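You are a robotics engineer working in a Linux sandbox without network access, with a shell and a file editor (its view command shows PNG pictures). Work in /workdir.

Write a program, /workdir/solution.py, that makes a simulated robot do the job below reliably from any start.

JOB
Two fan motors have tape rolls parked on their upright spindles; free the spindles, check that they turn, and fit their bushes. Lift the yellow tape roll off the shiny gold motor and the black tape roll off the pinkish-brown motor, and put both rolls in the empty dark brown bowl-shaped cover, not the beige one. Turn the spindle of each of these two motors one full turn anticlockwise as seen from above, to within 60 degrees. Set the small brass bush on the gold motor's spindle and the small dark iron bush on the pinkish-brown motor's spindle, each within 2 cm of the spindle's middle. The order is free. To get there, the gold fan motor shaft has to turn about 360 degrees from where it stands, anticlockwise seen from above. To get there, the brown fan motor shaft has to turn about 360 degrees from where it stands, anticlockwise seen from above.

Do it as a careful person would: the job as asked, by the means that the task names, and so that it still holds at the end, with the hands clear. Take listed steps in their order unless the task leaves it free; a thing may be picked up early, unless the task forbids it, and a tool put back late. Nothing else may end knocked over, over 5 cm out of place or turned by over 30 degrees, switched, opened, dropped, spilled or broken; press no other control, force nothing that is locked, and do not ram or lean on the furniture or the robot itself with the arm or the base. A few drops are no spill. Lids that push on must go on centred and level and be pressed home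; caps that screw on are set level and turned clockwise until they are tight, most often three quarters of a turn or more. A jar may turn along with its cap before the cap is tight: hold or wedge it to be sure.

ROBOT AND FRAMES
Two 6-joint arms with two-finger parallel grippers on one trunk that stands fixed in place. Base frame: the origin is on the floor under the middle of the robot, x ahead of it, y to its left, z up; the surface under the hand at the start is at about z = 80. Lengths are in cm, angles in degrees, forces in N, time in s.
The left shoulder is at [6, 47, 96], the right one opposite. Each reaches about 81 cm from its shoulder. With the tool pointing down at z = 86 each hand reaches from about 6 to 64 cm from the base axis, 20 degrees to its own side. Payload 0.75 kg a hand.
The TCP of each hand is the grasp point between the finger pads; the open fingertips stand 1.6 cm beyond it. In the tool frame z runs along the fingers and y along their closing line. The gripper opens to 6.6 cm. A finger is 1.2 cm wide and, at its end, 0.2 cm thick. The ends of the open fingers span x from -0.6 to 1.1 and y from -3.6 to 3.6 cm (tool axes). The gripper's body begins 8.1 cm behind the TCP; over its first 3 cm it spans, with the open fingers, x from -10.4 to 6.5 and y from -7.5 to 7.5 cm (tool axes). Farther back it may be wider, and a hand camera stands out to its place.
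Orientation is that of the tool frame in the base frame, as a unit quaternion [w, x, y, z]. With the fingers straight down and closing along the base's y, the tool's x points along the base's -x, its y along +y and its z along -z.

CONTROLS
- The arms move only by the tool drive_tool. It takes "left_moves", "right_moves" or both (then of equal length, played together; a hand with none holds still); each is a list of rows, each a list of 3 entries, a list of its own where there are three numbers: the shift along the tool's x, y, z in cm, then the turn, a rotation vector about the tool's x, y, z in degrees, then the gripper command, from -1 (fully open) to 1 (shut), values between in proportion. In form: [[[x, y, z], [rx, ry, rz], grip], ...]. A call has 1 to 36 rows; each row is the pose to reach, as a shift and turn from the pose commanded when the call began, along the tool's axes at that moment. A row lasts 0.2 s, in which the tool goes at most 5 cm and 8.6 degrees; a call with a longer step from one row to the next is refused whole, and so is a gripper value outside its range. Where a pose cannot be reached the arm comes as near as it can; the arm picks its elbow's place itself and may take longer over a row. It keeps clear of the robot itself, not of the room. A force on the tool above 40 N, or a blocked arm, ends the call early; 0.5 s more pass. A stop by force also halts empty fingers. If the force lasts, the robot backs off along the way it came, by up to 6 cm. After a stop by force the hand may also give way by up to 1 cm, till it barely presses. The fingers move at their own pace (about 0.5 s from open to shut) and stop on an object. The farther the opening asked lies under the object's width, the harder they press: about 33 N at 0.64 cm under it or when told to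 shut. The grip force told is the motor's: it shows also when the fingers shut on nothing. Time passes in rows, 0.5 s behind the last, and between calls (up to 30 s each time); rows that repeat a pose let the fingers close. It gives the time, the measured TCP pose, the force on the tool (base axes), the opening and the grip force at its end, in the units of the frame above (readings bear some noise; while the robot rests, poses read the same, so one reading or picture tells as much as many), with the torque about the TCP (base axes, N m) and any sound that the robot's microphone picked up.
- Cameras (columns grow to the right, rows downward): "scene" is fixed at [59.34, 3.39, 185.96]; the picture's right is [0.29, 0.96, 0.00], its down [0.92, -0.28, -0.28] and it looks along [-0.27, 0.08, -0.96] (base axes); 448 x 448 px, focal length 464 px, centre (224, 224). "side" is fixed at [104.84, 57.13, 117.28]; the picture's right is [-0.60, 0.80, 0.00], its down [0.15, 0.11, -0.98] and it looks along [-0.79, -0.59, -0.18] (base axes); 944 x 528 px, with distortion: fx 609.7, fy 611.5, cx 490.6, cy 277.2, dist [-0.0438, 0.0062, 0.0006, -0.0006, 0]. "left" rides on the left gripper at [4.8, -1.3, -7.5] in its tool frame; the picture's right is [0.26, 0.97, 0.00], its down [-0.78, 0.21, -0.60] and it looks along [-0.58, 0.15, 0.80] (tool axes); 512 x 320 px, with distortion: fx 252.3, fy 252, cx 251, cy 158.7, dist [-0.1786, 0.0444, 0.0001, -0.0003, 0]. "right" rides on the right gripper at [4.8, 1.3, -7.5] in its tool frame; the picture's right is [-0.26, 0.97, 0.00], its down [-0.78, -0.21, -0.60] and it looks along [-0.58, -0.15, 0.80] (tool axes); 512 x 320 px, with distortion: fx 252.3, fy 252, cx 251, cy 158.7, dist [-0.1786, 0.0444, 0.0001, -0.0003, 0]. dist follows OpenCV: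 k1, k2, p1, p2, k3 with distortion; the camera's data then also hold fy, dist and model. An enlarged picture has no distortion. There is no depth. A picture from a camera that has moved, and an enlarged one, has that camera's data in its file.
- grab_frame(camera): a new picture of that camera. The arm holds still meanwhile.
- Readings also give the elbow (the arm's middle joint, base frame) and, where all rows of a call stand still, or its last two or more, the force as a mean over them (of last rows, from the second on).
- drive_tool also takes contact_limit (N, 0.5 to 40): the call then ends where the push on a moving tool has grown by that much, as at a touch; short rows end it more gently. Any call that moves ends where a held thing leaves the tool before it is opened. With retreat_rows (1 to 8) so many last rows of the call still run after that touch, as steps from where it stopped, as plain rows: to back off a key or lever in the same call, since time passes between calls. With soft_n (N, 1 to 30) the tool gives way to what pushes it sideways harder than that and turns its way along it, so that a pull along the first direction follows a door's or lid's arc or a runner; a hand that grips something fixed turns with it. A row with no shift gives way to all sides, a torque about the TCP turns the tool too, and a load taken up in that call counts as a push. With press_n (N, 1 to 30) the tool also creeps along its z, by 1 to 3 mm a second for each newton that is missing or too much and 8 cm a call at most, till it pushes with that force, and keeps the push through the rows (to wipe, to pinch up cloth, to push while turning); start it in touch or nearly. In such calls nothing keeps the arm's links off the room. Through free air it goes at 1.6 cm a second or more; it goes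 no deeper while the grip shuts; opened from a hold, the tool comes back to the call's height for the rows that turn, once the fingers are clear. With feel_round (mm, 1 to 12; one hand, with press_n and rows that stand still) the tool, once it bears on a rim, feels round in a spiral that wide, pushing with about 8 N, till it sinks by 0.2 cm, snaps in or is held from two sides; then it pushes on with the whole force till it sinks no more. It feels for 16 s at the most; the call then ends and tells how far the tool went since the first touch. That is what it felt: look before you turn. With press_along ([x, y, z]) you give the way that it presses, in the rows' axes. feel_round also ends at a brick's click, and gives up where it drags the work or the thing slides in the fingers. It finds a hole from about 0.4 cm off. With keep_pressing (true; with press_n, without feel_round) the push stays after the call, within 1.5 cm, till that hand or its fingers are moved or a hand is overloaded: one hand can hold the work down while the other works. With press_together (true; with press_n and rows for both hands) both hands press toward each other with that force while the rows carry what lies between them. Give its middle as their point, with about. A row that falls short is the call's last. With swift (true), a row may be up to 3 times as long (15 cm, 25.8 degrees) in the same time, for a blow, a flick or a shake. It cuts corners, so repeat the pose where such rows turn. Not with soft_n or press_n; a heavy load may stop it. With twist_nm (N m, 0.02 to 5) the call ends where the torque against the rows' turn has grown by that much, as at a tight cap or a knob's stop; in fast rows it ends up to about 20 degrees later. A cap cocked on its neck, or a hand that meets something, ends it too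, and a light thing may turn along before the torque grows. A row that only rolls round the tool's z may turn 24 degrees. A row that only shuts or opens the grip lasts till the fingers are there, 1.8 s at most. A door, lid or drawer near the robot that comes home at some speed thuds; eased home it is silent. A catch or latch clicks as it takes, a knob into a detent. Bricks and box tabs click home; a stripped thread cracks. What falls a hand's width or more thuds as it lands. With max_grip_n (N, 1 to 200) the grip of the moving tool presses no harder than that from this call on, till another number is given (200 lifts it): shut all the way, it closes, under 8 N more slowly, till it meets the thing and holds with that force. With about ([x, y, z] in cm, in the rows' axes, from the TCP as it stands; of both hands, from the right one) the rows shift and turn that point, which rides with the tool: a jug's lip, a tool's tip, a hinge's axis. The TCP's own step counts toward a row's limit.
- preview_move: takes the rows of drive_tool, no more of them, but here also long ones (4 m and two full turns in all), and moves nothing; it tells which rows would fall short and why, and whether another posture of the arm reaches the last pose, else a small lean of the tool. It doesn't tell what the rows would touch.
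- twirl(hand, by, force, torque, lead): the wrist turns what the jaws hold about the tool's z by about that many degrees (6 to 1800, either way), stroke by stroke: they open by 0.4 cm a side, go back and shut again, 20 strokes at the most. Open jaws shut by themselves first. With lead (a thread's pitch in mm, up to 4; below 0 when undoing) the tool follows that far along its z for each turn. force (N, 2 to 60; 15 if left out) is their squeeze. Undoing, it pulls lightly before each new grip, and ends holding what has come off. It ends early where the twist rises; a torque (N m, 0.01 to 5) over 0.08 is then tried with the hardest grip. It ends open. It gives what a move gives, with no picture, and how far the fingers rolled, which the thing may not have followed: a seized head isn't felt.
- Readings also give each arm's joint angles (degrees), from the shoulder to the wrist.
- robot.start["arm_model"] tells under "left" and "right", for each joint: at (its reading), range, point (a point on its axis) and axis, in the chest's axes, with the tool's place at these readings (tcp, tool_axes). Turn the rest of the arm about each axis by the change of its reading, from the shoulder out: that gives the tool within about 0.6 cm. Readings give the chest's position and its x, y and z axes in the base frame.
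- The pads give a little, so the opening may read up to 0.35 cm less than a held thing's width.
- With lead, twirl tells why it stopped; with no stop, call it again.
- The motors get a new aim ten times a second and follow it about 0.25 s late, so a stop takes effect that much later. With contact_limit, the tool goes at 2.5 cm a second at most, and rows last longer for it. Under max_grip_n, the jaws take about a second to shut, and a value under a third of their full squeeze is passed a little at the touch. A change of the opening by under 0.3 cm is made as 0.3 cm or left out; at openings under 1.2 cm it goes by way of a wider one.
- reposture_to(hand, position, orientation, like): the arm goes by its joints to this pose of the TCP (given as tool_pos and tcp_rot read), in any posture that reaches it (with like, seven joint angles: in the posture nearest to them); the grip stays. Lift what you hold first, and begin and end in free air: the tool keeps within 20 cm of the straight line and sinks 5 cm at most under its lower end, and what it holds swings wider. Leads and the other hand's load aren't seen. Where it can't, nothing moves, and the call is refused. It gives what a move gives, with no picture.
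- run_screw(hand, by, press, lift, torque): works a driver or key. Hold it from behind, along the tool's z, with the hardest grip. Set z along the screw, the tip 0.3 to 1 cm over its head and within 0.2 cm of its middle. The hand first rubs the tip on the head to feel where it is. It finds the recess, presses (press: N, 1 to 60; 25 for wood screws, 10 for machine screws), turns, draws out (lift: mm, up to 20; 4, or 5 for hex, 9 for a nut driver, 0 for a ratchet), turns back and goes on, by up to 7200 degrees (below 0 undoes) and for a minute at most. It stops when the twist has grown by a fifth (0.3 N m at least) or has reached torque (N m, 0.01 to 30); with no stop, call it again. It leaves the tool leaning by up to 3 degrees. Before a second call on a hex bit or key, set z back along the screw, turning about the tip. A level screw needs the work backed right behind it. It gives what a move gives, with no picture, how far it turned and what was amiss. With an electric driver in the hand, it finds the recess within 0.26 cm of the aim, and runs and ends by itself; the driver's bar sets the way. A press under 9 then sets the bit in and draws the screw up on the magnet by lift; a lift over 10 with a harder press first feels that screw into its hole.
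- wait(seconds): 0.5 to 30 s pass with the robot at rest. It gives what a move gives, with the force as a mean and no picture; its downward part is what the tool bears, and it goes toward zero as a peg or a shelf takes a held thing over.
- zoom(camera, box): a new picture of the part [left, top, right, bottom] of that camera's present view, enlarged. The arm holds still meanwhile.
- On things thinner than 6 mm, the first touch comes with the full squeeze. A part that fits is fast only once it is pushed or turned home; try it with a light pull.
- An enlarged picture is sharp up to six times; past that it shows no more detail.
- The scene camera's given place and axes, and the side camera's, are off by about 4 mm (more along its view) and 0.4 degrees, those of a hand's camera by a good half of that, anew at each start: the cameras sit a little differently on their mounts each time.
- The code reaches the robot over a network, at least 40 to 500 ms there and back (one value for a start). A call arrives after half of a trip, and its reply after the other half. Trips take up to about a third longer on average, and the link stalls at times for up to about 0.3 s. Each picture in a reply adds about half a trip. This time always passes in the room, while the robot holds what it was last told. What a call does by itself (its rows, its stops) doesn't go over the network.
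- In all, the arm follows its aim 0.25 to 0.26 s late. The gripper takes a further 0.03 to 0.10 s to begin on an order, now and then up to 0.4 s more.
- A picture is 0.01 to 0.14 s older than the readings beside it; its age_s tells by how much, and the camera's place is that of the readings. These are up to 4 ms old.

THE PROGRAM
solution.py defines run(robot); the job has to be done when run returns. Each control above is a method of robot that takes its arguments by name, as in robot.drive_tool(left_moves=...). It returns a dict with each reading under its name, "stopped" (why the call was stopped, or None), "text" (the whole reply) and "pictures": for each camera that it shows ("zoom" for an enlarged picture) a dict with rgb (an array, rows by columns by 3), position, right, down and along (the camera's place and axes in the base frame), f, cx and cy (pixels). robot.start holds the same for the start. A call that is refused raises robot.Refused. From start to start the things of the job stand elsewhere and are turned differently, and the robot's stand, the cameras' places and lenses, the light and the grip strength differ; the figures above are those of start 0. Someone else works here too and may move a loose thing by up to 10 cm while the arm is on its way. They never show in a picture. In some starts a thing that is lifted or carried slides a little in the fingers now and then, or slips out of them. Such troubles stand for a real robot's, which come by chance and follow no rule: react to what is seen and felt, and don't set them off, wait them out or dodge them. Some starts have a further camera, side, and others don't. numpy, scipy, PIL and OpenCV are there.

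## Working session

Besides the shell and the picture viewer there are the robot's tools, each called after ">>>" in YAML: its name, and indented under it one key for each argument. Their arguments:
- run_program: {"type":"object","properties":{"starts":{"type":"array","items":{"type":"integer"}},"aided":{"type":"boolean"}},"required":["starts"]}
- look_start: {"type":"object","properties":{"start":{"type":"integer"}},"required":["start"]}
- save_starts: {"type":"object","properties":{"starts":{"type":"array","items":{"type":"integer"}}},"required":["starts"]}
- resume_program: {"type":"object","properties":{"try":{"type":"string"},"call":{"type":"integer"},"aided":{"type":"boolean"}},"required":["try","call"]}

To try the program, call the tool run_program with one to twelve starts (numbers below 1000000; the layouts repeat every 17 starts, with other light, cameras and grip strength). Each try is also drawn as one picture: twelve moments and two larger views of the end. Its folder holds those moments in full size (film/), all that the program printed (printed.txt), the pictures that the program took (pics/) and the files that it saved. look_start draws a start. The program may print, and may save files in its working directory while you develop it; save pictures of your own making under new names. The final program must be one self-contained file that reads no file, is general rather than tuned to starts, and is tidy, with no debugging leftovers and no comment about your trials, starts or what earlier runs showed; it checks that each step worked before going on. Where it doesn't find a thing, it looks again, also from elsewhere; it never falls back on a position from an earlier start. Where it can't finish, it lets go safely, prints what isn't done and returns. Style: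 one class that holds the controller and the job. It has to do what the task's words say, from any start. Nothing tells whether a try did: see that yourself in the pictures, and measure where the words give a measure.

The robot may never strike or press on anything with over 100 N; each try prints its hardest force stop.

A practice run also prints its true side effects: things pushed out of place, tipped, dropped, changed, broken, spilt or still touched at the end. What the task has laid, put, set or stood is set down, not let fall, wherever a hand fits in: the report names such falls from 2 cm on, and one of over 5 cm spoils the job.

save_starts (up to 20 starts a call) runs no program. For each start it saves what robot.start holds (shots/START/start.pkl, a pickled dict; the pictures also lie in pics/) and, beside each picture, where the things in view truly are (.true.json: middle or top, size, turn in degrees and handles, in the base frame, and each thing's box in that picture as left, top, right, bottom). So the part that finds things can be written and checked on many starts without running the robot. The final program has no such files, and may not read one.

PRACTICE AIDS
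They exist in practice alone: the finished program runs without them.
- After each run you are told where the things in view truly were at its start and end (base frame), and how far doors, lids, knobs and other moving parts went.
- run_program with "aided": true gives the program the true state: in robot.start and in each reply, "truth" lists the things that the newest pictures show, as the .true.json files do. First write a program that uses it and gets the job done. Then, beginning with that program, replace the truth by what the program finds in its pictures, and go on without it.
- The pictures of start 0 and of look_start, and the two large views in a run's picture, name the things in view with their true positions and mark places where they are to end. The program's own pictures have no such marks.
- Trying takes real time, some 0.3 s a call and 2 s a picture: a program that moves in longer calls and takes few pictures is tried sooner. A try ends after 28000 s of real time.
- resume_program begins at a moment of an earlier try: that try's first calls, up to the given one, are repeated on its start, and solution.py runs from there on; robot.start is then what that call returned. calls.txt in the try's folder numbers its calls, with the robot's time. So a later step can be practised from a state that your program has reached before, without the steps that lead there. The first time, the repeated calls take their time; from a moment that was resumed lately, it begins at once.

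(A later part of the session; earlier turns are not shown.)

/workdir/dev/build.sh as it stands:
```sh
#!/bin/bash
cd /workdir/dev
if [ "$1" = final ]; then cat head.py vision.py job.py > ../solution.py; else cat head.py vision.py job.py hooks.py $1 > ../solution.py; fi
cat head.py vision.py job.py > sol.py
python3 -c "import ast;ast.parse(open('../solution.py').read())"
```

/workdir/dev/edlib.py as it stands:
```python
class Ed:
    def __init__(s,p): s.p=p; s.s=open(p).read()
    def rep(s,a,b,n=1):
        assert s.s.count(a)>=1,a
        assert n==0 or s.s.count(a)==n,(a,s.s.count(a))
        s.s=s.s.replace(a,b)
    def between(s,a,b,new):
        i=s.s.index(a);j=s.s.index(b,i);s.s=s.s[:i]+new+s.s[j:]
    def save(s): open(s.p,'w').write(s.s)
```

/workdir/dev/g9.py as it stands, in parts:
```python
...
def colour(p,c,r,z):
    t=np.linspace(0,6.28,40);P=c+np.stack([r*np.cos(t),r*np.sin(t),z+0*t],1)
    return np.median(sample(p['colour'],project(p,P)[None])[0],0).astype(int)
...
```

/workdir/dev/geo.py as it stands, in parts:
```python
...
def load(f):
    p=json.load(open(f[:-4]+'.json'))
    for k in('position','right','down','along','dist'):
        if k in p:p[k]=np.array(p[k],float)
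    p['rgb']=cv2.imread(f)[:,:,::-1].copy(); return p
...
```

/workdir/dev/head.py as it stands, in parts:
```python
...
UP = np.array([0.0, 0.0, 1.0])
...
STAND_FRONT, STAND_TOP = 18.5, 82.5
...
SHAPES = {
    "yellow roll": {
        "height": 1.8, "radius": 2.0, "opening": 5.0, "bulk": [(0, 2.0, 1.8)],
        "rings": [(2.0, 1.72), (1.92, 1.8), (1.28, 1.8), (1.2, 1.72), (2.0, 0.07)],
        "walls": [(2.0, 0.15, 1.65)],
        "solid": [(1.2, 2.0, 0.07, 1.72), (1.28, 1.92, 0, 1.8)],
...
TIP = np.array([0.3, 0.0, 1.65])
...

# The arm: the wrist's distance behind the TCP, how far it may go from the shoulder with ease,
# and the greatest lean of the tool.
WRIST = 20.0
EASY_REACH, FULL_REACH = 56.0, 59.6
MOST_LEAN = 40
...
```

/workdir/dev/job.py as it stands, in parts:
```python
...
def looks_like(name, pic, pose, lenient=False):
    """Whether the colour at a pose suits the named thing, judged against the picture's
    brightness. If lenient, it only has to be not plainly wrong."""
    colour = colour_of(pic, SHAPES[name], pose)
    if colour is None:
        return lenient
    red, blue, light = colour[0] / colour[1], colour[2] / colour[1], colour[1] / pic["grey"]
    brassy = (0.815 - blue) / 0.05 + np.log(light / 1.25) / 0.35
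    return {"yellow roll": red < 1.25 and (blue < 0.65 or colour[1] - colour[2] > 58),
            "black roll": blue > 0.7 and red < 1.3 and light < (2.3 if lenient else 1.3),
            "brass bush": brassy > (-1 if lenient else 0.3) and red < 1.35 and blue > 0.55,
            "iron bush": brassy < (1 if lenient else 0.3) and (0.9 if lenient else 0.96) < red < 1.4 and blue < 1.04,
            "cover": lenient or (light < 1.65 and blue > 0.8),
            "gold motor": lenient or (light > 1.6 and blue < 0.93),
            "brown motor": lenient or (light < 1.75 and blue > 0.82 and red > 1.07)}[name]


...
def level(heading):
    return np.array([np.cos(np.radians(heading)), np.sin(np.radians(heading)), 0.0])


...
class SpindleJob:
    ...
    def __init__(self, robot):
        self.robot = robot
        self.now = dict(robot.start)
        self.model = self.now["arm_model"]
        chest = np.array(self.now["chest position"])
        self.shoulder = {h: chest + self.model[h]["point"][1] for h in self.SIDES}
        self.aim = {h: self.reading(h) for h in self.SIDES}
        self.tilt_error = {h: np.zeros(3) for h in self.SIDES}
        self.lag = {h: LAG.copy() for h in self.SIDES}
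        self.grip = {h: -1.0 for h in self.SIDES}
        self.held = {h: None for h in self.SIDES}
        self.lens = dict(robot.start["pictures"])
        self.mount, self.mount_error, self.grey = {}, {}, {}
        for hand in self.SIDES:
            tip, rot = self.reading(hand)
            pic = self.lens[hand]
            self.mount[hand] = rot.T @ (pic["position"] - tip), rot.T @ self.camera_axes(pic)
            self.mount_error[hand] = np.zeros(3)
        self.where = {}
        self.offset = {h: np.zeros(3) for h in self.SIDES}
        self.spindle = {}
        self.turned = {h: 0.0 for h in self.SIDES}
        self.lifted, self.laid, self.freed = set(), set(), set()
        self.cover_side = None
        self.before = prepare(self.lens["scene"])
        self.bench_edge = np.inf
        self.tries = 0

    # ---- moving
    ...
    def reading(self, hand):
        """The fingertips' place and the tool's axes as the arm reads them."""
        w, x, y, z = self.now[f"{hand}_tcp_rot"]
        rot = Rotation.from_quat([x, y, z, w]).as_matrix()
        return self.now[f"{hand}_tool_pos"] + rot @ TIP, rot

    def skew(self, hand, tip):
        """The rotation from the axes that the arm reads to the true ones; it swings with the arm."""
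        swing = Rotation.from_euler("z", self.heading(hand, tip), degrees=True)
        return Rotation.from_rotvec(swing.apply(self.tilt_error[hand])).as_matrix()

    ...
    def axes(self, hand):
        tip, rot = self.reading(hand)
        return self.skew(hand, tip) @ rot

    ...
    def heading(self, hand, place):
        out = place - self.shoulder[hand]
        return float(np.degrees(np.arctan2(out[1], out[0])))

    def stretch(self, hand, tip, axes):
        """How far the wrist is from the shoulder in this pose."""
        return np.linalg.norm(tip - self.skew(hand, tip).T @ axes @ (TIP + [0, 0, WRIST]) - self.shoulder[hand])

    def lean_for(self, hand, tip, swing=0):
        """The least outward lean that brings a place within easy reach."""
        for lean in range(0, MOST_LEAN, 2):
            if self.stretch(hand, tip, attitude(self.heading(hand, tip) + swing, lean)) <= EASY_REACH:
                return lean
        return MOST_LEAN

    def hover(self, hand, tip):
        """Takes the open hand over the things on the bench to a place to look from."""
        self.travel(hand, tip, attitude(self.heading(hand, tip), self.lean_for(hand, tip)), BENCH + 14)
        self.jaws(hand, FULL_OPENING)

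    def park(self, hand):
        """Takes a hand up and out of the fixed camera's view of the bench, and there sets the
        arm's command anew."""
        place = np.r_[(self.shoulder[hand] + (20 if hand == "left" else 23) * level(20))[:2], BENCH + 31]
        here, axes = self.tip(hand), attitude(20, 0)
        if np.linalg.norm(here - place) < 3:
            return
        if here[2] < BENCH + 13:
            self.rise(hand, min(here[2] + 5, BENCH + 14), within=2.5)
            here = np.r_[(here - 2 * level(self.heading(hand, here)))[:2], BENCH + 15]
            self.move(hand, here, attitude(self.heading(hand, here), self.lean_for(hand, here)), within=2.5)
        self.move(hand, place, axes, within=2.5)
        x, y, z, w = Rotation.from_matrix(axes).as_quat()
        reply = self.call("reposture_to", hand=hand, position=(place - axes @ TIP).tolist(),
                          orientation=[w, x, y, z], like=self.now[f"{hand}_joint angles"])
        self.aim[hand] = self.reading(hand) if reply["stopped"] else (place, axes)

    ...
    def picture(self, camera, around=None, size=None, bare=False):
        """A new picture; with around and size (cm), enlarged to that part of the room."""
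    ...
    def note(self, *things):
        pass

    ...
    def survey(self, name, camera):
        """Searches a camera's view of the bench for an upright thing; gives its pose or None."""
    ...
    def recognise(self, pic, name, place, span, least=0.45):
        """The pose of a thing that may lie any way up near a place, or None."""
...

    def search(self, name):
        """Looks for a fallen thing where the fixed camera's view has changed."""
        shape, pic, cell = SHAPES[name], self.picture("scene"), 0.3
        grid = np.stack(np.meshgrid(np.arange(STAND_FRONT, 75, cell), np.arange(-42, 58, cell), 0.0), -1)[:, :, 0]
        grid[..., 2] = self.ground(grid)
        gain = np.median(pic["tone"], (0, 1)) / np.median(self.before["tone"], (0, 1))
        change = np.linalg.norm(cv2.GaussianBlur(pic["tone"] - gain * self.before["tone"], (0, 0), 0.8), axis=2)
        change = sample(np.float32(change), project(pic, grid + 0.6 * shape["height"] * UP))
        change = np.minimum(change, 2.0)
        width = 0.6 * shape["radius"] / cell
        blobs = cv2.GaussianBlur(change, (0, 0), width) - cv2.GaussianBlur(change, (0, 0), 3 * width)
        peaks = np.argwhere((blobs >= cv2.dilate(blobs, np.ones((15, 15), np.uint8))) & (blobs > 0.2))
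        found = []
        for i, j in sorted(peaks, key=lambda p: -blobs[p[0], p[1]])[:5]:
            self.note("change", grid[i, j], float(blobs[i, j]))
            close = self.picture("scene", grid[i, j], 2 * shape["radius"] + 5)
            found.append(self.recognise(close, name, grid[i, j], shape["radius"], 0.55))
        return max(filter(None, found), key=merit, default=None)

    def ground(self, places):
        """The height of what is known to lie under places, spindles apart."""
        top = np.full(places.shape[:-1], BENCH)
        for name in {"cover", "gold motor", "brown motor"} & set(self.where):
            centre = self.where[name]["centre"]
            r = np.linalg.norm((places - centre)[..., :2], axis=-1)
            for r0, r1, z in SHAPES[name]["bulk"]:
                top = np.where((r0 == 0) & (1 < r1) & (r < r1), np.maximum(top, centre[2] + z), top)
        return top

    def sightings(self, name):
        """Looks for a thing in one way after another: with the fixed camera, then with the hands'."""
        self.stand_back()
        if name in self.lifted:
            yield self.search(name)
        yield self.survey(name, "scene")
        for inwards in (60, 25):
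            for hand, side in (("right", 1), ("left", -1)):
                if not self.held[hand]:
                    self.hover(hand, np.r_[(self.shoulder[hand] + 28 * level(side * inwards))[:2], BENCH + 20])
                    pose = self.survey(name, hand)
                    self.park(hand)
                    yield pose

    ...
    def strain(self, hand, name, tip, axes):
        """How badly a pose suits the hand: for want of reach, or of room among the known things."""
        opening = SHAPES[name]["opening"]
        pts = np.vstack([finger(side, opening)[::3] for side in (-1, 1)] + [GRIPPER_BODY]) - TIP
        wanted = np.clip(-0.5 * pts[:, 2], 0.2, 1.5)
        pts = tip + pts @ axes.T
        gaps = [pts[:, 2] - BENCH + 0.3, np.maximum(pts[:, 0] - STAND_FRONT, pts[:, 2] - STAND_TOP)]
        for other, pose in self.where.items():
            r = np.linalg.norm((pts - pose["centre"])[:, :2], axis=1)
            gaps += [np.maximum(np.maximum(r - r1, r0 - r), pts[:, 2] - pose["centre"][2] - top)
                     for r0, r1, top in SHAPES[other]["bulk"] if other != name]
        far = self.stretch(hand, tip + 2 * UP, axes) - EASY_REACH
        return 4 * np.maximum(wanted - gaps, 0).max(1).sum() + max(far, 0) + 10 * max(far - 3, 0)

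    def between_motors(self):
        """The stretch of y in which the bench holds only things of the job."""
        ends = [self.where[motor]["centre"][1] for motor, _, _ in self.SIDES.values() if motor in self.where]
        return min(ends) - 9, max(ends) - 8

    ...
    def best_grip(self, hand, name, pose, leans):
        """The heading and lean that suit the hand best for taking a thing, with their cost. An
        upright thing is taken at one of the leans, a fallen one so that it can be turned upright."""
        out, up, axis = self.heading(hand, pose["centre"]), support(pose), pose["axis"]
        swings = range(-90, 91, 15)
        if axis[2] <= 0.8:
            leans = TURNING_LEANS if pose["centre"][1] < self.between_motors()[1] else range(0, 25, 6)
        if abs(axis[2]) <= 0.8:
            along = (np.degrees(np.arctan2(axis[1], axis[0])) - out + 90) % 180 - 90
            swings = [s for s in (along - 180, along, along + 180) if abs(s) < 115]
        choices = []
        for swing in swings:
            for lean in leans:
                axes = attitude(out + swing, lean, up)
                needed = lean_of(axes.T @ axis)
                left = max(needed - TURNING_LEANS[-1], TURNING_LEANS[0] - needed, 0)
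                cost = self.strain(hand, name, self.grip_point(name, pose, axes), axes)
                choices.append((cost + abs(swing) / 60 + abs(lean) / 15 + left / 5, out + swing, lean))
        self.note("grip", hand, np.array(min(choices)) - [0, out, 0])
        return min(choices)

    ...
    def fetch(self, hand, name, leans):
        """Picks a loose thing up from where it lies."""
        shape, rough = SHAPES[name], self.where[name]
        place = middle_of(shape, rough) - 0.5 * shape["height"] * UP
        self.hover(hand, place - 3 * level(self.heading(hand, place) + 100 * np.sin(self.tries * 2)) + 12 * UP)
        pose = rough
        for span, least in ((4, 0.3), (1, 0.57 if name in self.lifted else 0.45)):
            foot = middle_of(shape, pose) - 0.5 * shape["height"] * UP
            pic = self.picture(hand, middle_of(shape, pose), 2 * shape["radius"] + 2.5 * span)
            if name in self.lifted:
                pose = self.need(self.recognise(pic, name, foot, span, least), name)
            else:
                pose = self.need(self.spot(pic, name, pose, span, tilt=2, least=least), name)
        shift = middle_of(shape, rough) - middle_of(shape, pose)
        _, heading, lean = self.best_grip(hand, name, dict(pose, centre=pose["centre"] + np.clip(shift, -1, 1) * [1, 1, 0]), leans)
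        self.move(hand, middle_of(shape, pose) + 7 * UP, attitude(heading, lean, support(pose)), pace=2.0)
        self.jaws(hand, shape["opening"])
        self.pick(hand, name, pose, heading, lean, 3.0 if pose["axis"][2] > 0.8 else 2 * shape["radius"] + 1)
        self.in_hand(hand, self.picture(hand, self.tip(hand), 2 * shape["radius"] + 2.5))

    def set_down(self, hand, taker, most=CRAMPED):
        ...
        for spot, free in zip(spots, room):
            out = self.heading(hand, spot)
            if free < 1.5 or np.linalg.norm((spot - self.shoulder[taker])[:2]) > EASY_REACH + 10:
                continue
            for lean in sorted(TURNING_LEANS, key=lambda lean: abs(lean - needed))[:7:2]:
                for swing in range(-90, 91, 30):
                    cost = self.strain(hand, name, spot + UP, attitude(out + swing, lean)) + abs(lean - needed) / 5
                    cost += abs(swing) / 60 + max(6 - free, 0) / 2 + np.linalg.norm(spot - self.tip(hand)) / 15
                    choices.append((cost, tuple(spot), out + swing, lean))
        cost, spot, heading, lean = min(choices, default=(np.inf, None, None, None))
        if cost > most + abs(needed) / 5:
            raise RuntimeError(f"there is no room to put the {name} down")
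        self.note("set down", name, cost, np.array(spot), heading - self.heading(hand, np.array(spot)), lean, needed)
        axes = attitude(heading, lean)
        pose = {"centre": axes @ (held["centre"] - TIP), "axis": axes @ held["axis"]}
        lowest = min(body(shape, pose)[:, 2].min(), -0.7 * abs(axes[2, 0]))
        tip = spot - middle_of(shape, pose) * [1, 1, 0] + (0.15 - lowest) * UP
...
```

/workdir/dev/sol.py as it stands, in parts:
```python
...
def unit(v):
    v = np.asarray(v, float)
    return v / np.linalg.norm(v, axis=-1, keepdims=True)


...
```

View /tmp/a.png

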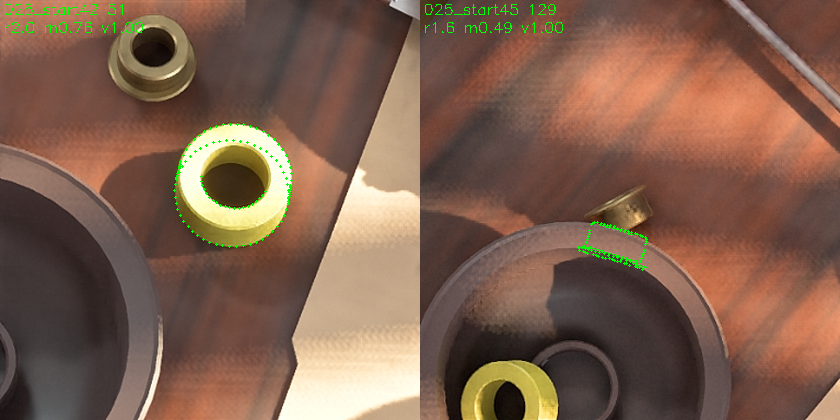

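```bash
cd /workdir/dev; python3 - <<'EOF'
import pickle,numpy as np
m=pickle.load(open('../shots/0/start.pkl','rb'))['arm_model']['left'];p=np.array(m['point']);print(p,np.linalg.norm(p[3]-p[1]),np.linalg.norm(p[5]-p[3]),np.linalg.norm(np.array(m['tcp'])-p[5]))
EOF
cat > e25.py <<'EOF'
from edlib import Ed
e=Ed('head.py')
e.rep('''# The arm: the wrist's distance behind the TCP, how far it may go from the shoulder with ease,
# and the greatest lean of the tool.
WRIST = 20.0
''','''# The arm: the length of its two links, the wrist's distance behind the TCP, how far it may go
# from the shoulder with ease, and the greatest lean of the tool.
LINK, WRIST = 30.8, 20.0
''')
e.save()
e=Ed('job.py')
e.rep('''    return {"yellow roll": red < 1.25 and (blue < 0.65 or colour[1] - colour[2] > 58),''','''    sunlit = lenient and colour[1] > 245 and blue < 0.93
    return {"yellow roll": red < 1.25 and (blue < 0.65 or colour[1] - colour[2] > 58 or sunlit),''')
e.between('''    def stretch(self''','''    def lean_for(self''','''    def wrist(self, hand, tip, axes):
        """Where the wrist is in this pose, seen from the shoulder."""
        return tip - self.skew(hand, tip).T @ axes @ (TIP + [0, 0, WRIST]) - self.shoulder[hand]

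    def stretch(self, hand, tip, axes):
        return np.linalg.norm(self.wrist(hand, tip, axes))

    def bend(self, hand, tip, axes):
        """The sine of the wrist's bend down or sideways; a straight wrist cannot steer the tool."""
        wrist = self.wrist(hand, tip, axes)
        pitch = np.arcsin(unit(wrist)[2]) - np.arccos(min(np.linalg.norm(wrist) / (2 * LINK), 1))
        out = unit(wrist * [1, 1, 0])
        below = np.sin(pitch) * out - np.cos(pitch) * UP
        return np.hypot(max(axes[:, 2] @ below, 0), axes[:, 2] @ np.cross(UP, out))

''')
e.rep('''        return 4 * np.maximum(wanted - gaps, 0).max(1).sum() + max(far, 0) + 10 * max(far - 3, 0)
''','''        straight = max(0.35 - self.bend(hand, tip, axes), 0)
        return 4 * np.maximum(wanted - gaps, 0).max(1).sum() + max(far, 0) + 10 * max(far - 3, 0) + 60 * straight
''')
e.rep('''        """How badly a pose suits the hand: for want of reach, or of room among the known things."""''','''        """How badly a pose suits the hand: for the arm's sake, or for want of room among the known things."""''')
e.between('''    def search(self, name):''','''        grid = np.stack(np.meshgrid(np.arange(STAND_FRONT''','''    def changes(self, name):
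        """The places where the fixed camera's view has changed by about the size of a thing."""
        shape, pic, cell = SHAPES[name], self.picture("scene"), 0.3
''')
e.between('''        found = []
        for i, j in sorted(peaks''','''    def ground(self''','''        return [grid[i, j] for i, j in sorted(peaks, key=lambda p: -blobs[p[0], p[1]])[:5]]

''')
e.between('''        if name in self.lifted:
            yield self.search(name)''','''        for inwards in (60, 25):''','''        radius, places = SHAPES[name]["radius"], self.changes(name) if name in self.lifted else []
        self.note("changes", *places)
        poses = [self.recognise(self.picture("scene", place, 2 * radius + 5), name, place, radius, 0.55) for place in places]
        yield max(filter(None, poses), key=merit, default=None)
        yield self.survey(name, "scene")
        for place in places[:3]:
            hand = min(self.SIDES, key=lambda h: np.linalg.norm(place - self.shoulder[h]))
            if not self.held[hand] and np.linalg.norm((place - self.shoulder[hand])[:2]) < EASY_REACH + 5:
                self.look_down(hand, place)
                pose = self.recognise(self.picture(hand, place, 2 * radius + 6), name, place, 2.5, 0.55)
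                self.park(hand)
                yield pose
''')
e.rep('''        self.hover(hand, place - 3 * level(self.heading(hand, place) + 100 * np.sin(self.tries * 2)) + 12 * UP)''','''        self.look_down(hand, place)''')
e.rep('''    def park(self, hand):''','''    def look_down(self, hand, place):
        """Brings the hand's camera over a place, from another side at each new try."""
        self.hover(hand, place - 3 * level(self.heading(hand, place) + 100 * np.sin(2 * self.tries)) + 12 * UP)

    def park(self, hand):''')
e.rep('''                    choices.append((cost, tuple(spot), out + swing, lean))''','''                    choices.append((cost + self.whim(), tuple(spot), out + swing, lean))''')
e.rep('''                choices.append((cost + abs(swing) / 60 + abs(lean) / 15 + left / 5, out + swing, lean))''','''                choices.append((cost + abs(swing) / 60 + abs(lean) / 15 + left / 5 + self.whim(), out + swing, lean))''')
e.rep('''    def between_motors(self):''','''    def whim(self):
        """A chance cost that grows with the tries, so that a choice which fails is not made for ever."""
        return self.random.uniform(0, 2 * max(self.tries - 1, 0))

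    def between_motors(self):''')
e.rep('''        self.tries = 0
''','''        self.tries, self.random = 0, np.random.default_rng(0)
''')
e.save()
EOF
python3 e25.py && ./build.sh && python3 - <<'EOF'
import pickle,numpy as np,sol
from scipy.spatial.transform import Rotation as R
class Rb: pass
r=Rb();r.start=pickle.load(open('../shots/0/start.pkl','rb'));J=sol.SpindleJob(r)
for run in ('025_start41','024_start29'):
    L=pickle.load(open('../runs/%s/log.pkl'%run,'rb'));o=[]
    for e in L:
        if e['kind']=='move':
            for h in('left','right'):
                if h+'_moves' in e['args']:
                    J.now.update(e['st']);o.append((abs(e['st'][h+'_joint angles'][5]),np.degrees(np.arcsin(min(1,J.bend(h,*J.reading(h)))))))
    o=np.array(o);m=o[:,0]<60;print(run,o[:,0].min(),np.percentile((o[:,1]-o[:,0])[m],[0,50,100]))
EOF
```

```text
[[ 6.   47.   -4.8 ]
 [ 6.   47.    0.  ]
 [ 6.   47.    0.  ]
 [12.25 39.57 29.  ]
 [24.73 24.7  33.83]
 [30.97 17.27 36.24]
 [30.91 17.36 25.77]] 30.582141847817002 30.002433234656152 19.97089131711452
025_start41 1.2 [0.14309153 0.61899299 0.85211847]
024_start29 20.6 [-2.98844931 -1.13033261  0.26666818]
```

```bash
cd /workdir/dev; sed -i 's/LINK, WRIST = 30.8, 20.0/LINK, WRIST = 30.3, 20.0/' head.py; cat >> x5.py <<'EOF'
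_run0 = run
def run(robot):
    import io, contextlib
    with contextlib.redirect_stdout(io.StringIO()) as out: _run0(robot)
    print(*[l for l in out.getvalue().splitlines() if l.startswith('Not')])
EOF
./build.sh x5.py
```

```text
(no output)
```

>>> run_program:
  starts: [47,49,50,51,52,53]
  aided: true

```text
start 47: the program ran to its end; ended at 747 s after 396 calls; force stops 0; side effects: bush tipped; bush is still touched; picture: runs/026_start47/film.png
truly, at the start (base frame, cm): yellow tape roll middle [53.5, 30.2, 87.3], turned -90.0 degrees; cover top [36.8, 6.3, 80.4], turned -4.0 degrees; insulating tape roll middle [48.0, -12.0, 89.3], turned -90.0 degrees; gold fan motor shaft middle [53.5, 30.2, 87.9], turned to 0.0 degrees (shut 0.0, open 360.0); brown fan motor shaft middle [48.0, -12.0, 89.5], turned to 0.0 degrees (shut 0.0, open 360.0); brass shaft bush middle [24.8, 17.4, 80.7], turned -35.0 degrees; gold fan motor middle [53.5, 30.2, 83.3], turned -70.0 degrees; iron shaft bush middle [25.6, 7.8, 80.7], turned 129.0 degrees; brown fan motor middle [48.0, -12.0, 84.2], turned -90.0 degrees; yellow screwdriver middle [33.5, 27.3, 81.2], turned 85.0 degrees; teal nose pliers middle [35.0, 36.5, 80.8], turned -5.0 degrees; teal nose pliers handle middle [33.3, 38.8, 81.6], turned to 1.0 degrees (shut 0.0, open 34.0); scorched motor cover middle [36.8, 6.3, 82.2], turned -4.0 degrees; red nose pliers middle [35.5, 39.5, 80.5], turned -15.0 degrees; red nose pliers handle middle [34.6, 41.9, 80.5], turned to 2.0 degrees (shut 0.0, open 34.0); bottle cap middle [34.7, 64.7, 109.3], turned -30.0 degrees
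truly, at the end (base frame, cm): yellow tape roll middle [34.9, 3.8, 82.0], turned 161.0 degrees; cover top [36.5, 6.3, 80.4], turned -6.0 degrees; insulating tape roll middle [48.0, -12.0, 89.3], turned -90.0 degrees; gold fan motor shaft middle [53.5, 30.2, 87.9], turned to -0.0 degrees (shut 0.0, open 360.0); brown fan motor shaft middle [48.0, -12.0, 89.5], turned to 0.0 degrees (shut 0.0, open 360.0); brass shaft bush middle [32.4, 24.1, 87.6], turned -106.0 degrees; gold fan motor middle [53.5, 30.2, 83.3], turned -70.0 degrees; iron shaft bush middle [25.6, 7.8, 80.7], turned 129.0 degrees; brown fan motor middle [48.0, -12.0, 84.2], turned -90.0 degrees; yellow screwdriver middle [33.5, 27.4, 81.2], turned 86.0 degrees; teal nose pliers middle [35.0, 36.5, 80.8], turned -5.0 degrees; teal nose pliers handle middle [33.3, 38.8, 81.6], turned to 1.0 degrees (shut 0.0, open 34.0); red nose pliers middle [35.5, 39.5, 80.5], turned -15.0 degrees; red nose pliers handle middle [34.6, 41.9, 80.5], turned to 2.0 degrees (shut 0.0, open 34.0); scorched motor cover middle [36.5, 6.3, 82.2], turned -6.0 degrees; capacitor drawer middle [39.1, 13.2, 67.7], slid to 0.0 (shut 0.0, open 30.0)
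truly, parts that move: gold fan motor shaft turns from 0 (shut) to 360 (open) degrees: 0 at the start, 0 to 0 on the way, -0 at the end; brown fan motor shaft turns from 0 (shut) to 360 (open) degrees: 0 at the start, 0 to 0 on the way, 0 at the end; teal nose pliers handle turns from 0 (shut) to 34 (open) degrees: 1 at the start, 1 to 1 on the way, 1 at the end; red nose pliers handle turns from 0 (shut) to 34 (open) degrees: 2 at the start, 2 to 2 on the way, 2 at the end; pink combination pliers handle turns from 0 (shut) to 34 (open) degrees: 5 at the start, 5 to 5 on the way, 5 at the end; slate fan motor shaft turns from 0 (shut) to 360 (open) degrees: 0 at the start, 0 to 0 on the way, 0 at the end; capacitor drawer slides from 0 (shut) to 300 (open) mm: 0 at the start, 0 to 0 on the way, 0 at the end
Not done: fitting the brass bush. Not done: putting the black roll in the cover. Not done: turning the brown motor's spindle. Not done: fitting the iron bush.

start 49: the program ran to its end; ended at 444 s after 363 calls; force stops 0; side effects: bush tipped; picture: runs/026_start49/film.png
truly, at the start (base frame, cm): yellow tape roll middle [58.5, 30.2, 87.3], turned -90.0 degrees; cover top [43.2, 9.0, 80.4], turned 92.0 degrees; insulating tape roll middle [53.0, -12.0, 89.3], turned -90.0 degrees; gold fan motor shaft middle [58.5, 30.2, 87.9], turned to 0.0 degrees (shut 0.0, open 360.0); brown fan motor shaft middle [53.0, -12.0, 89.5], turned to 0.0 degrees (shut 0.0, open 360.0); brass shaft bush middle [29.9, 6.9, 80.7], turned 119.0 degrees; gold fan motor middle [58.5, 30.2, 83.3], turned -70.0 degrees; iron shaft bush middle [28.5, -11.9, 80.7], turned 129.0 degrees; brown fan motor middle [53.0, -12.0, 84.2], turned -90.0 degrees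; yellow screwdriver middle [38.5, 27.3, 81.2], turned 85.0 degrees; scorched motor cover middle [43.2, 9.0, 82.2], turned 92.0 degrees; teal nose pliers middle [40.0, 36.5, 80.8], turned -5.0 degrees; teal nose pliers handle middle [38.3, 38.8, 81.6], turned to 1.0 degrees (shut 0.0, open 34.0); red nose pliers middle [40.5, 39.5, 80.5], turned -15.0 degrees; red nose pliers handle middle [39.6, 41.9, 80.5], turned to 2.0 degrees (shut 0.0, open 34.0)
truly, at the end (base frame, cm): yellow tape roll middle [41.5, 6.6, 82.0], turned 165.0 degrees; cover top [43.2, 9.0, 80.4], turned 92.0 degrees; insulating tape roll middle [44.2, 10.8, 82.3], turned -69.0 degrees; gold fan motor shaft middle [58.5, 30.2, 87.9], turned to 0.0 degrees (shut 0.0, open 360.0); brown fan motor shaft middle [53.0, -12.0, 89.5], turned to -0.1 degrees (shut 0.0, open 360.0); brass shaft bush middle [32.3, 20.7, 81.3], turned 100.0 degrees; gold fan motor middle [58.5, 30.2, 83.3], turned -70.0 degrees; iron shaft bush middle [53.0, -12.0, 89.1], turned 104.0 degrees; brown fan motor middle [53.0, -12.0, 84.2], turned -90.0 degrees; bottle cap middle [39.7, 64.7, 109.3], turned -30.0 degrees; water bottle middle [39.7, 64.7, 94.9], turned -30.0 degrees; pink combination pliers middle [37.8, 50.6, 80.7], turned -19.0 degrees; pink combination pliers handle middle [36.7, 53.9, 80.7], turned to 5.0 degrees (shut 0.0, open 34.0); teal nose pliers handle middle [38.3, 38.8, 81.6], turned to 1.0 degrees (shut 0.0, open 34.0); red nose pliers handle middle [39.6, 41.9, 80.5], turned to 2.0 degrees (shut 0.0, open 34.0); red nose pliers middle [40.5, 39.5, 80.5], turned -15.0 degrees
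truly, parts that move: gold fan motor shaft turns from 0 (shut) to 360 (open) degrees: 0 at the start, 0 to 0 on the way, 0 at the end; brown fan motor shaft turns from 0 (shut) to 360 (open) degrees: 0 at the start, -0.1 to 0 on the way, -0.1 at the end; teal nose pliers handle turns from 0 (shut) to 34 (open) degrees: 1 at the start, 1 to 1 on the way, 1 at the end; red nose pliers handle turns from 0 (shut) to 34 (open) degrees: 2 at the start, 2 to 2 on the way, 2 at the end; pink combination pliers handle turns from 0 (shut) to 34 (open) degrees: 5 at the start, 5 to 5 on the way, 5 at the end; slate fan motor shaft turns from 0 (shut) to 360 (open) degrees: 0 at the start, 0 to 0 on the way, 0 at the end; capacitor drawer slides from 0 (shut) to 300 (open) mm: 0 at the start, 0 to 0 on the way, 0 at the end; tool drawer slides from 0 (shut) to 300 (open) mm: 0 at the start, 0 to 0 on the way, 0 at the end
Not done: fitting the brass bush.

start 50: the program ran to its end; ended at 862 s after 630 calls; force stops 0; side effects: bush on the floor; bush was dropped, not set down; picture: runs/026_start50/film.png
truly, at the start (base frame, cm): yellow tape roll middle [58.5, 30.2, 87.3], turned -90.0 degrees; cover top [33.1, 7.7, 80.4], turned -165.0 degrees; insulating tape roll middle [53.0, -12.0, 89.3], turned -90.0 degrees; gold fan motor shaft middle [58.5, 30.2, 87.9], turned to 0.0 degrees (shut 0.0, open 360.0); brown fan motor shaft middle [53.0, -12.0, 89.5], turned to 0.0 degrees (shut 0.0, open 360.0); brass shaft bush middle [28.8, 33.6, 80.7], turned 43.0 degrees; gold fan motor middle [58.5, 30.2, 83.3], turned -70.0 degrees; iron shaft bush middle [32.6, -13.0, 80.7], turned -179.0 degrees; brown fan motor middle [53.0, -12.0, 84.2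], turned -90.0 degrees; bottle cap middle [39.7, 64.7, 109.3], turned -30.0 degrees; water bottle middle [39.7, 64.7, 94.9], turned -30.0 degrees; worn ball bearing middle [36.0, 73.5, 80.5], turned 0.0 degrees; worn ball bearing middle [35.0, 80.5, 80.5], turned 30.0 degrees; worn ball bearing middle [40.0, 76.5, 80.5], turned -60.0 degrees; pink combination pliers handle middle [36.7, 53.9, 80.7], turned to 5.0 degrees (shut 0.0, open 34.0); pink combination pliers middle [37.8, 50.6, 80.7], turned -19.0 degrees
truly, at the end (base frame, cm): yellow tape roll middle [31.4, 5.3, 82.0], turned -128.0 degrees; cover top [33.1, 7.7, 80.4], turned -166.0 degrees; insulating tape roll middle [34.1, 9.6, 82.4], turned 58.0 degrees; gold fan motor shaft middle [58.5, 30.2, 87.9], turned to -3.7 degrees (shut 0.0, open 360.0); brown fan motor shaft middle [53.0, -12.0, 89.5], turned to -0.0 degrees (shut 0.0, open 360.0); brass shaft bush middle [58.5, 30.3, 87.1], turned -3.0 degrees; gold fan motor middle [58.5, 30.2, 83.3], turned -70.0 degrees; iron shaft bush middle [14.8, -34.4, 0.7], turned -41.0 degrees; brown fan motor middle [53.0, -12.0, 84.2], turned -90.0 degrees; bottle cap middle [39.7, 64.7, 109.3], turned -30.0 degrees; water bottle middle [39.7, 64.7, 94.9], turned -30.0 degrees; pink combination pliers middle [37.8, 50.6, 80.7], turned -19.0 degrees; pink combination pliers handle middle [36.7, 53.9, 80.7], turned to 5.0 degrees (shut 0.0, open 34.0); teal nose pliers handle middle [38.3, 38.8, 81.6], turned to 0.3 degrees (shut 0.0, open 34.0); red nose pliers handle middle [39.6, 41.9, 80.5], turned to 1.9 degrees (shut 0.0, open 34.0); red nose pliers middle [40.5, 39.5, 80.5], turned -15.0 degrees
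truly, parts that move: gold fan motor shaft turns from 0 (shut) to 360 (open) degrees: 0 at the start, -3.7 to 0 on the way, -3.7 at the end; brown fan motor shaft turns from 0 (shut) to 360 (open) degrees: 0 at the start, 0 to 0 on the way, -0 at the end; pink combination pliers handle turns from 0 (shut) to 34 (open) degrees: 5 at the start, 5 to 5 on the way, 5 at the end; teal nose pliers handle turns from 0 (shut) to 34 (open) degrees: 1 at the start, 0.3 to 1 on the way, 0.3 at the end; red nose pliers handle turns from 0 (shut) to 34 (open) degrees: 2 at the start, 1.9 to 2 on the way, 1.9 at the end; slate fan motor shaft turns from 0 (shut) to 360 (open) degrees: 0 at the start, 0 to 0 on the way, 0 at the end; capacitor drawer slides from 0 (shut) to 300 (open) mm: 0 at the start, 0 to 0 on the way, 0 at the end; tool drawer slides from 0 (shut) to 300 (open) mm: 0 at the start, 0 to 0 on the way, 0 at the end
Not done: fitting the iron bush.

start 51: the program ran to its end; ended at 442 s after 361 calls; force stops 0; side effects: bush tipped; bush is still touched; picture: runs/026_start51/film.png
truly, at the start (base frame, cm): yellow tape roll middle [53.5, 30.2, 87.3], turned -90.0 degrees; cover top [37.0, 9.0, 80.4], turned -90.0 degrees; insulating tape roll middle [48.0, -12.0, 89.3], turned -90.0 degrees; gold fan motor shaft middle [53.5, 30.2, 87.9], turned to 0.0 degrees (shut 0.0, open 360.0); brown fan motor shaft middle [48.0, -12.0, 89.5], turned to 0.0 degrees (shut 0.0, open 360.0); brass shaft bush middle [25.5, 13.5, 80.7], turned 94.0 degrees; gold fan motor middle [53.5, 30.2, 83.3], turned -70.0 degrees; iron shaft bush middle [33.3, -10.1, 80.7], turned 64.0 degrees; brown fan motor middle [48.0, -12.0, 84.2], turned -90.0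 degrees; scorched motor cover middle [37.0, 9.0, 82.2], turned -90.0 degrees; yellow screwdriver middle [33.5, 27.3, 81.2], turned 85.0 degrees; teal nose pliers middle [35.0, 36.5, 80.8], turned -5.0 degrees; teal nose pliers handle middle [33.3, 38.8, 81.6], turned to 1.0 degrees (shut 0.0, open 34.0); red nose pliers middle [35.5, 39.5, 80.5], turned -15.0 degrees; red nose pliers handle middle [34.6, 41.9, 80.5], turned to 2.0 degrees (shut 0.0, open 34.0); threading wire middle [59.3, 17.9, 80.5], turned -90.0 degrees
truly, at the end (base frame, cm): yellow tape roll middle [35.2, 6.6, 82.0], turned -19.0 degrees; cover top [37.0, 9.0, 80.4], turned -90.0 degrees; insulating tape roll middle [37.9, 10.9, 82.3], turned -40.0 degrees; gold fan motor shaft middle [53.5, 30.2, 87.9], turned to 9.5 degrees (shut 0.0, open 360.0); brown fan motor shaft middle [48.0, -12.0, 89.5], turned to -0.0 degrees (shut 0.0, open 360.0); brass shaft bush middle [53.5, 30.2, 87.1], turned 133.0 degrees; gold fan motor middle [53.5, 30.2, 83.3], turned -70.0 degrees; iron shaft bush middle [28.0, -14.7, 87.5], turned -38.0 degrees; brown fan motor middle [48.0, -12.0, 84.2], turned -90.0 degrees; water bottle middle [34.7, 64.7, 94.9], turned -30.0 degrees; scorched motor cover middle [37.0, 9.0, 82.2], turned -90.0 degrees; pink combination pliers middle [32.8, 50.6, 80.7], turned -19.0 degrees; pink combination pliers handle middle [31.7, 53.9, 80.7], turned to 5.0 degrees (shut 0.0, open 34.0); slate fan motor shaft middle [51.8, 50.5, 92.0], turned to 0.0 degrees (shut 0.0, open 360.0); teal nose pliers handle middle [33.3, 38.8, 81.6], turned to 1.0 degrees (shut 0.0, open 34.0); red nose pliers handle middle [34.6, 41.9, 80.5], turned to 2.0 degrees (shut 0.0, open 34.0)
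truly, parts that move: gold fan motor shaft turns from 0 (shut) to 360 (open) degrees: 0 at the start, 0 to 9.5 on the way, 9.5 at the end; brown fan motor shaft turns from 0 (shut) to 360 (open) degrees: 0 at the start, 0 to 0 on the way, -0 at the end; teal nose pliers handle turns from 0 (shut) to 34 (open) degrees: 1 at the start, 1 to 1 on the way, 1 at the end; red nose pliers handle turns from 0 (shut) to 34 (open) degrees: 2 at the start, 2 to 2 on the way, 2 at the end; pink combination pliers handle turns from 0 (shut) to 34 (open) degrees: 5 at the start, 5 to 5 on the way, 5 at the end; slate fan motor shaft turns from 0 (shut) to 360 (open) degrees: 0 at the start, 0 to 0 on the way, 0 at the end; tool drawer slides from 0 (shut) to 300 (open) mm: 0 at the start, 0 to 0 on the way, 0 at the end; capacitor drawer slides from 0 (shut) to 300 (open) mm: 0 at the start, 0 to 0 on the way, 0 at the end
Not done: fitting the iron bush.

start 52: the program ran to its end; ended at 484 s after 385 calls; force stops 0; side effects: tape yellow on the floor; picture: runs/026_start52/film.png
truly, at the start (base frame, cm): yellow tape roll middle [58.5, 30.2, 87.3], turned -90.0 degrees; cover top [33.3, 4.5, 80.4], turned 1.0 degrees; insulating tape roll middle [53.0, -12.0, 89.3], turned -90.0 degrees; gold fan motor shaft middle [58.5, 30.2, 87.9], turned to 0.0 degrees (shut 0.0, open 360.0); brown fan motor shaft middle [53.0, -12.0, 89.5], turned to 0.0 degrees (shut 0.0, open 360.0); brass shaft bush middle [29.5, 16.3, 80.7], turned -49.0 degrees; gold fan motor middle [58.5, 30.2, 83.3], turned -70.0 degrees; iron shaft bush middle [29.4, -11.1, 80.7], turned 175.0 degrees; brown fan motor middle [53.0, -12.0, 84.2], turned -90.0 degrees; yellow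 screwdriver middle [38.5, 27.3, 81.2], turned 85.0 degrees; scorched motor cover middle [33.3, 4.5, 82.2], turned 1.0 degrees; teal nose pliers middle [40.0, 36.5, 80.8], turned -5.0 degrees; teal nose pliers handle middle [38.3, 38.8, 81.6], turned to 1.0 degrees (shut 0.0, open 34.0); red nose pliers middle [40.5, 39.5, 80.5], turned -15.0 degrees; red nose pliers handle middle [39.6, 41.9, 80.5], turned to 2.0 degrees (shut 0.0, open 34.0)
truly, at the end (base frame, cm): yellow tape roll middle [33.4, 30.5, 0.9], turned 168.0 degrees; cover top [33.3, 4.5, 80.4], turned 1.0 degrees; insulating tape roll middle [34.2, 6.1, 82.2], turned -64.0 degrees; gold fan motor shaft middle [58.5, 30.2, 87.9], turned to 0.3 degrees (shut 0.0, open 360.0); brown fan motor shaft middle [53.0, -12.0, 89.5], turned to 3.5 degrees (shut 0.0, open 360.0); brass shaft bush middle [58.5, 30.2, 87.1], turned -16.0 degrees; gold fan motor middle [58.5, 30.2, 83.3], turned -70.0 degrees; iron shaft bush middle [53.0, -12.0, 89.1], turned 149.0 degrees; brown fan motor middle [53.0, -12.0, 84.2], turned -90.0 degrees; bottle cap middle [39.7, 64.7, 109.3], turned -30.0 degrees; water bottle middle [39.7, 64.7, 94.9], turned -30.0 degrees; pink combination pliers middle [37.8, 50.6, 80.7], turned -19.0 degrees; pink combination pliers handle middle [36.7, 53.9, 80.7], turned to 5.0 degrees (shut 0.0, open 34.0); teal nose pliers handle middle [38.3, 38.8, 81.6], turned to 1.0 degrees (shut 0.0, open 34.0); red nose pliers handle middle [39.6, 41.9, 80.5], turned to 2.0 degrees (shut 0.0, open 34.0); red nose pliers middle [40.5, 39.5, 80.5], turned -15.0 degrees
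truly, parts that move: gold fan motor shaft turns from 0 (shut) to 360 (open) degrees: 0 at the start, 0 to 0.4 on the way, 0.3 at the end; brown fan motor shaft turns from 0 (shut) to 360 (open) degrees: 0 at the start, 0 to 3.5 on the way, 3.5 at the end; teal nose pliers handle turns from 0 (shut) to 34 (open) degrees: 1 at the start, 1 to 1 on the way, 1 at the end; red nose pliers handle turns from 0 (shut) to 34 (open) degrees: 2 at the start, 2 to 2 on the way, 2 at the end; pink combination pliers handle turns from 0 (shut) to 34 (open) degrees: 5 at the start, 5 to 5 on the way, 5 at the end; slate fan motor shaft turns from 0 (shut) to 360 (open) degrees: 0 at the start, 0 to 0 on the way, 0 at the end; capacitor drawer slides from 0 (shut) to 300 (open) mm: 0 at the start, 0 to 0 on the way, 0 at the end; tool drawer slides from 0 (shut) to 300 (open) mm: 0 at the start, 0 to 0 on the way, 0 at the end
Not done: putting the yellow roll in the cover.

start 53: the program ran to its end; ended at 515 s after 382 calls; force stops 0; side effects: none; picture: runs/026_start53/film.png
truly, at the start (base frame, cm): yellow tape roll middle [53.5, 30.2, 87.3], turned -90.0 degrees; cover top [34.3, 7.2, 80.4], turned -11.0 degrees; insulating tape roll middle [48.0, -12.0, 89.3], turned -90.0 degrees; gold fan motor shaft middle [53.5, 30.2, 87.9], turned to 0.0 degrees (shut 0.0, open 360.0); brown fan motor shaft middle [48.0, -12.0, 89.5], turned to 0.0 degrees (shut 0.0, open 360.0); brass shaft bush middle [34.9, 19.2, 80.7], turned 8.0 degrees; gold fan motor middle [53.5, 30.2, 83.3], turned -70.0 degrees; iron shaft bush middle [22.9, -7.4, 80.7], turned -179.0 degrees; brown fan motor middle [48.0, -12.0, 84.2], turned -90.0 degrees; bottle cap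 middle [34.7, 64.7, 109.3], turned -30.0 degrees; water bottle middle [34.7, 64.7, 94.9], turned -30.0 degrees; scorched motor cover middle [34.3, 7.2, 82.2], turned -11.0 degrees; worn ball bearing middle [31.0, 73.5, 80.5], turned 0.0 degrees; worn ball bearing middle [30.0, 80.5, 80.5], turned 30.0 degrees; worn ball bearing middle [35.0, 76.5, 80.5], turned -60.0 degrees; pink combination pliers handle middle [31.7, 53.9, 80.7], turned to 5.0 degrees (shut 0.0, open 34.0)
truly, at the end (base frame, cm): yellow tape roll middle [32.7, 4.9, 82.0], turned 60.0 degrees; cover top [34.3, 7.2, 80.4], turned -11.0 degrees; insulating tape roll middle [43.3, 1.7, 80.9], turned 50.0 degrees; gold fan motor shaft middle [53.5, 30.2, 87.9], turned to -16.6 degrees (shut 0.0, open 360.0); brown fan motor shaft middle [48.0, -12.0, 89.5], turned to 0.0 degrees (shut 0.0, open 360.0); brass shaft bush middle [53.5, 30.2, 87.1], turned 65.0 degrees; gold fan motor middle [53.5, 30.2, 83.3], turned -70.0 degrees; iron shaft bush middle [48.0, -12.0, 89.1], turned 161.0 degrees; brown fan motor middle [48.0, -12.0, 84.2], turned -90.0 degrees; bottle cap middle [34.7, 64.7, 109.3], turned -30.0 degrees; water bottle middle [34.7, 64.7, 94.9], turned -30.0 degrees; pink combination pliers middle [32.8, 50.6, 80.7], turned -19.0 degrees; pink combination pliers handle middle [31.7, 53.9, 80.7], turned to 5.0 degrees (shut 0.0, open 34.0); slate fan motor shaft middle [51.8, 50.5, 92.0], turned to 0.0 degrees (shut 0.0, open 360.0); teal nose pliers handle middle [33.3, 38.8, 81.6], turned to 1.0 degrees (shut 0.0, open 34.0); red nose pliers handle middle [34.6, 41.9, 80.5], turned to 2.0 degrees (shut 0.0, open 34.0)
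truly, parts that move: gold fan motor shaft turns from 0 (shut) to 360 (open) degrees: 0 at the start, -16.6 to 0 on the way, -16.6 at the end; brown fan motor shaft turns from 0 (shut) to 360 (open) degrees: 0 at the start, 0 to 0 on the way, 0 at the end; pink combination pliers handle turns from 0 (shut) to 34 (open) degrees: 5 at the start, 5 to 5 on the way, 5 at the end; slate fan motor shaft turns from 0 (shut) to 360 (open) degrees: 0 at the start, 0 to 0 on the way, 0 at the end; teal nose pliers handle turns from 0 (shut) to 34 (open) degrees: 1 at the start, 1 to 1 on the way, 1 at the end; red nose pliers handle turns from 0 (shut) to 34 (open) degrees: 2 at the start, 2 to 2 on the way, 2 at the end; capacitor drawer slides from 0 (shut) to 300 (open) mm: 0 at the start, 0 to 0 on the way, 0 at the end; tool drawer slides from 0 (shut) to 300 (open) mm: 0 at the start, 0 to 0 on the way, 0 at the end
Not done: putting the black roll in the cover.
```

```bash
cd /workdir; ls; ls dev; wc -l dev/head.py dev/vision.py dev/job.py; cat dev/build.sh
```

```text
dev
mont.py
pics
runs
shots
solution.py
start0
build.sh
c1.py
calib.py
cl.py
e1.py
e2.py
e22.py
e23.py
e24.py
e25.py
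edlib.py
f1.py
fs.py
fv.py
g1.py
g2.py
g3.py
g4.py
g5.py
g6.py
g7.py
g8.py
g9.py
geo.py
good_v6.py
head.py
hooks.py
job.py
job_v1.py
job_v2.py
job_v3.py
job_v4.py
job_v5.py
job_v6.py
k2.py
kin.py
lib0.py
mz.py
off.npy
r0.py
r1.py
s1.py
s2.py
shapes.py
sm.py
sol.py
tl.py
tt.py
vis.py
vision.py
x1.py
x2.py
x3.py
x5.py
x6.py
   97 dev/head.py
  225 dev/vision.py
  978 dev/job.py
 1300 total
#!/bin/bash
cd /workdir/dev
if [ "$1" = final ]; then cat head.py vision.py job.py > ../solution.py; else cat head.py vision.py job.py hooks.py $1 > ../solution.py; fi
cat head.py vision.py job.py > sol.py
python3 -c "import ast;ast.parse(open('../solution.py').read())"
```

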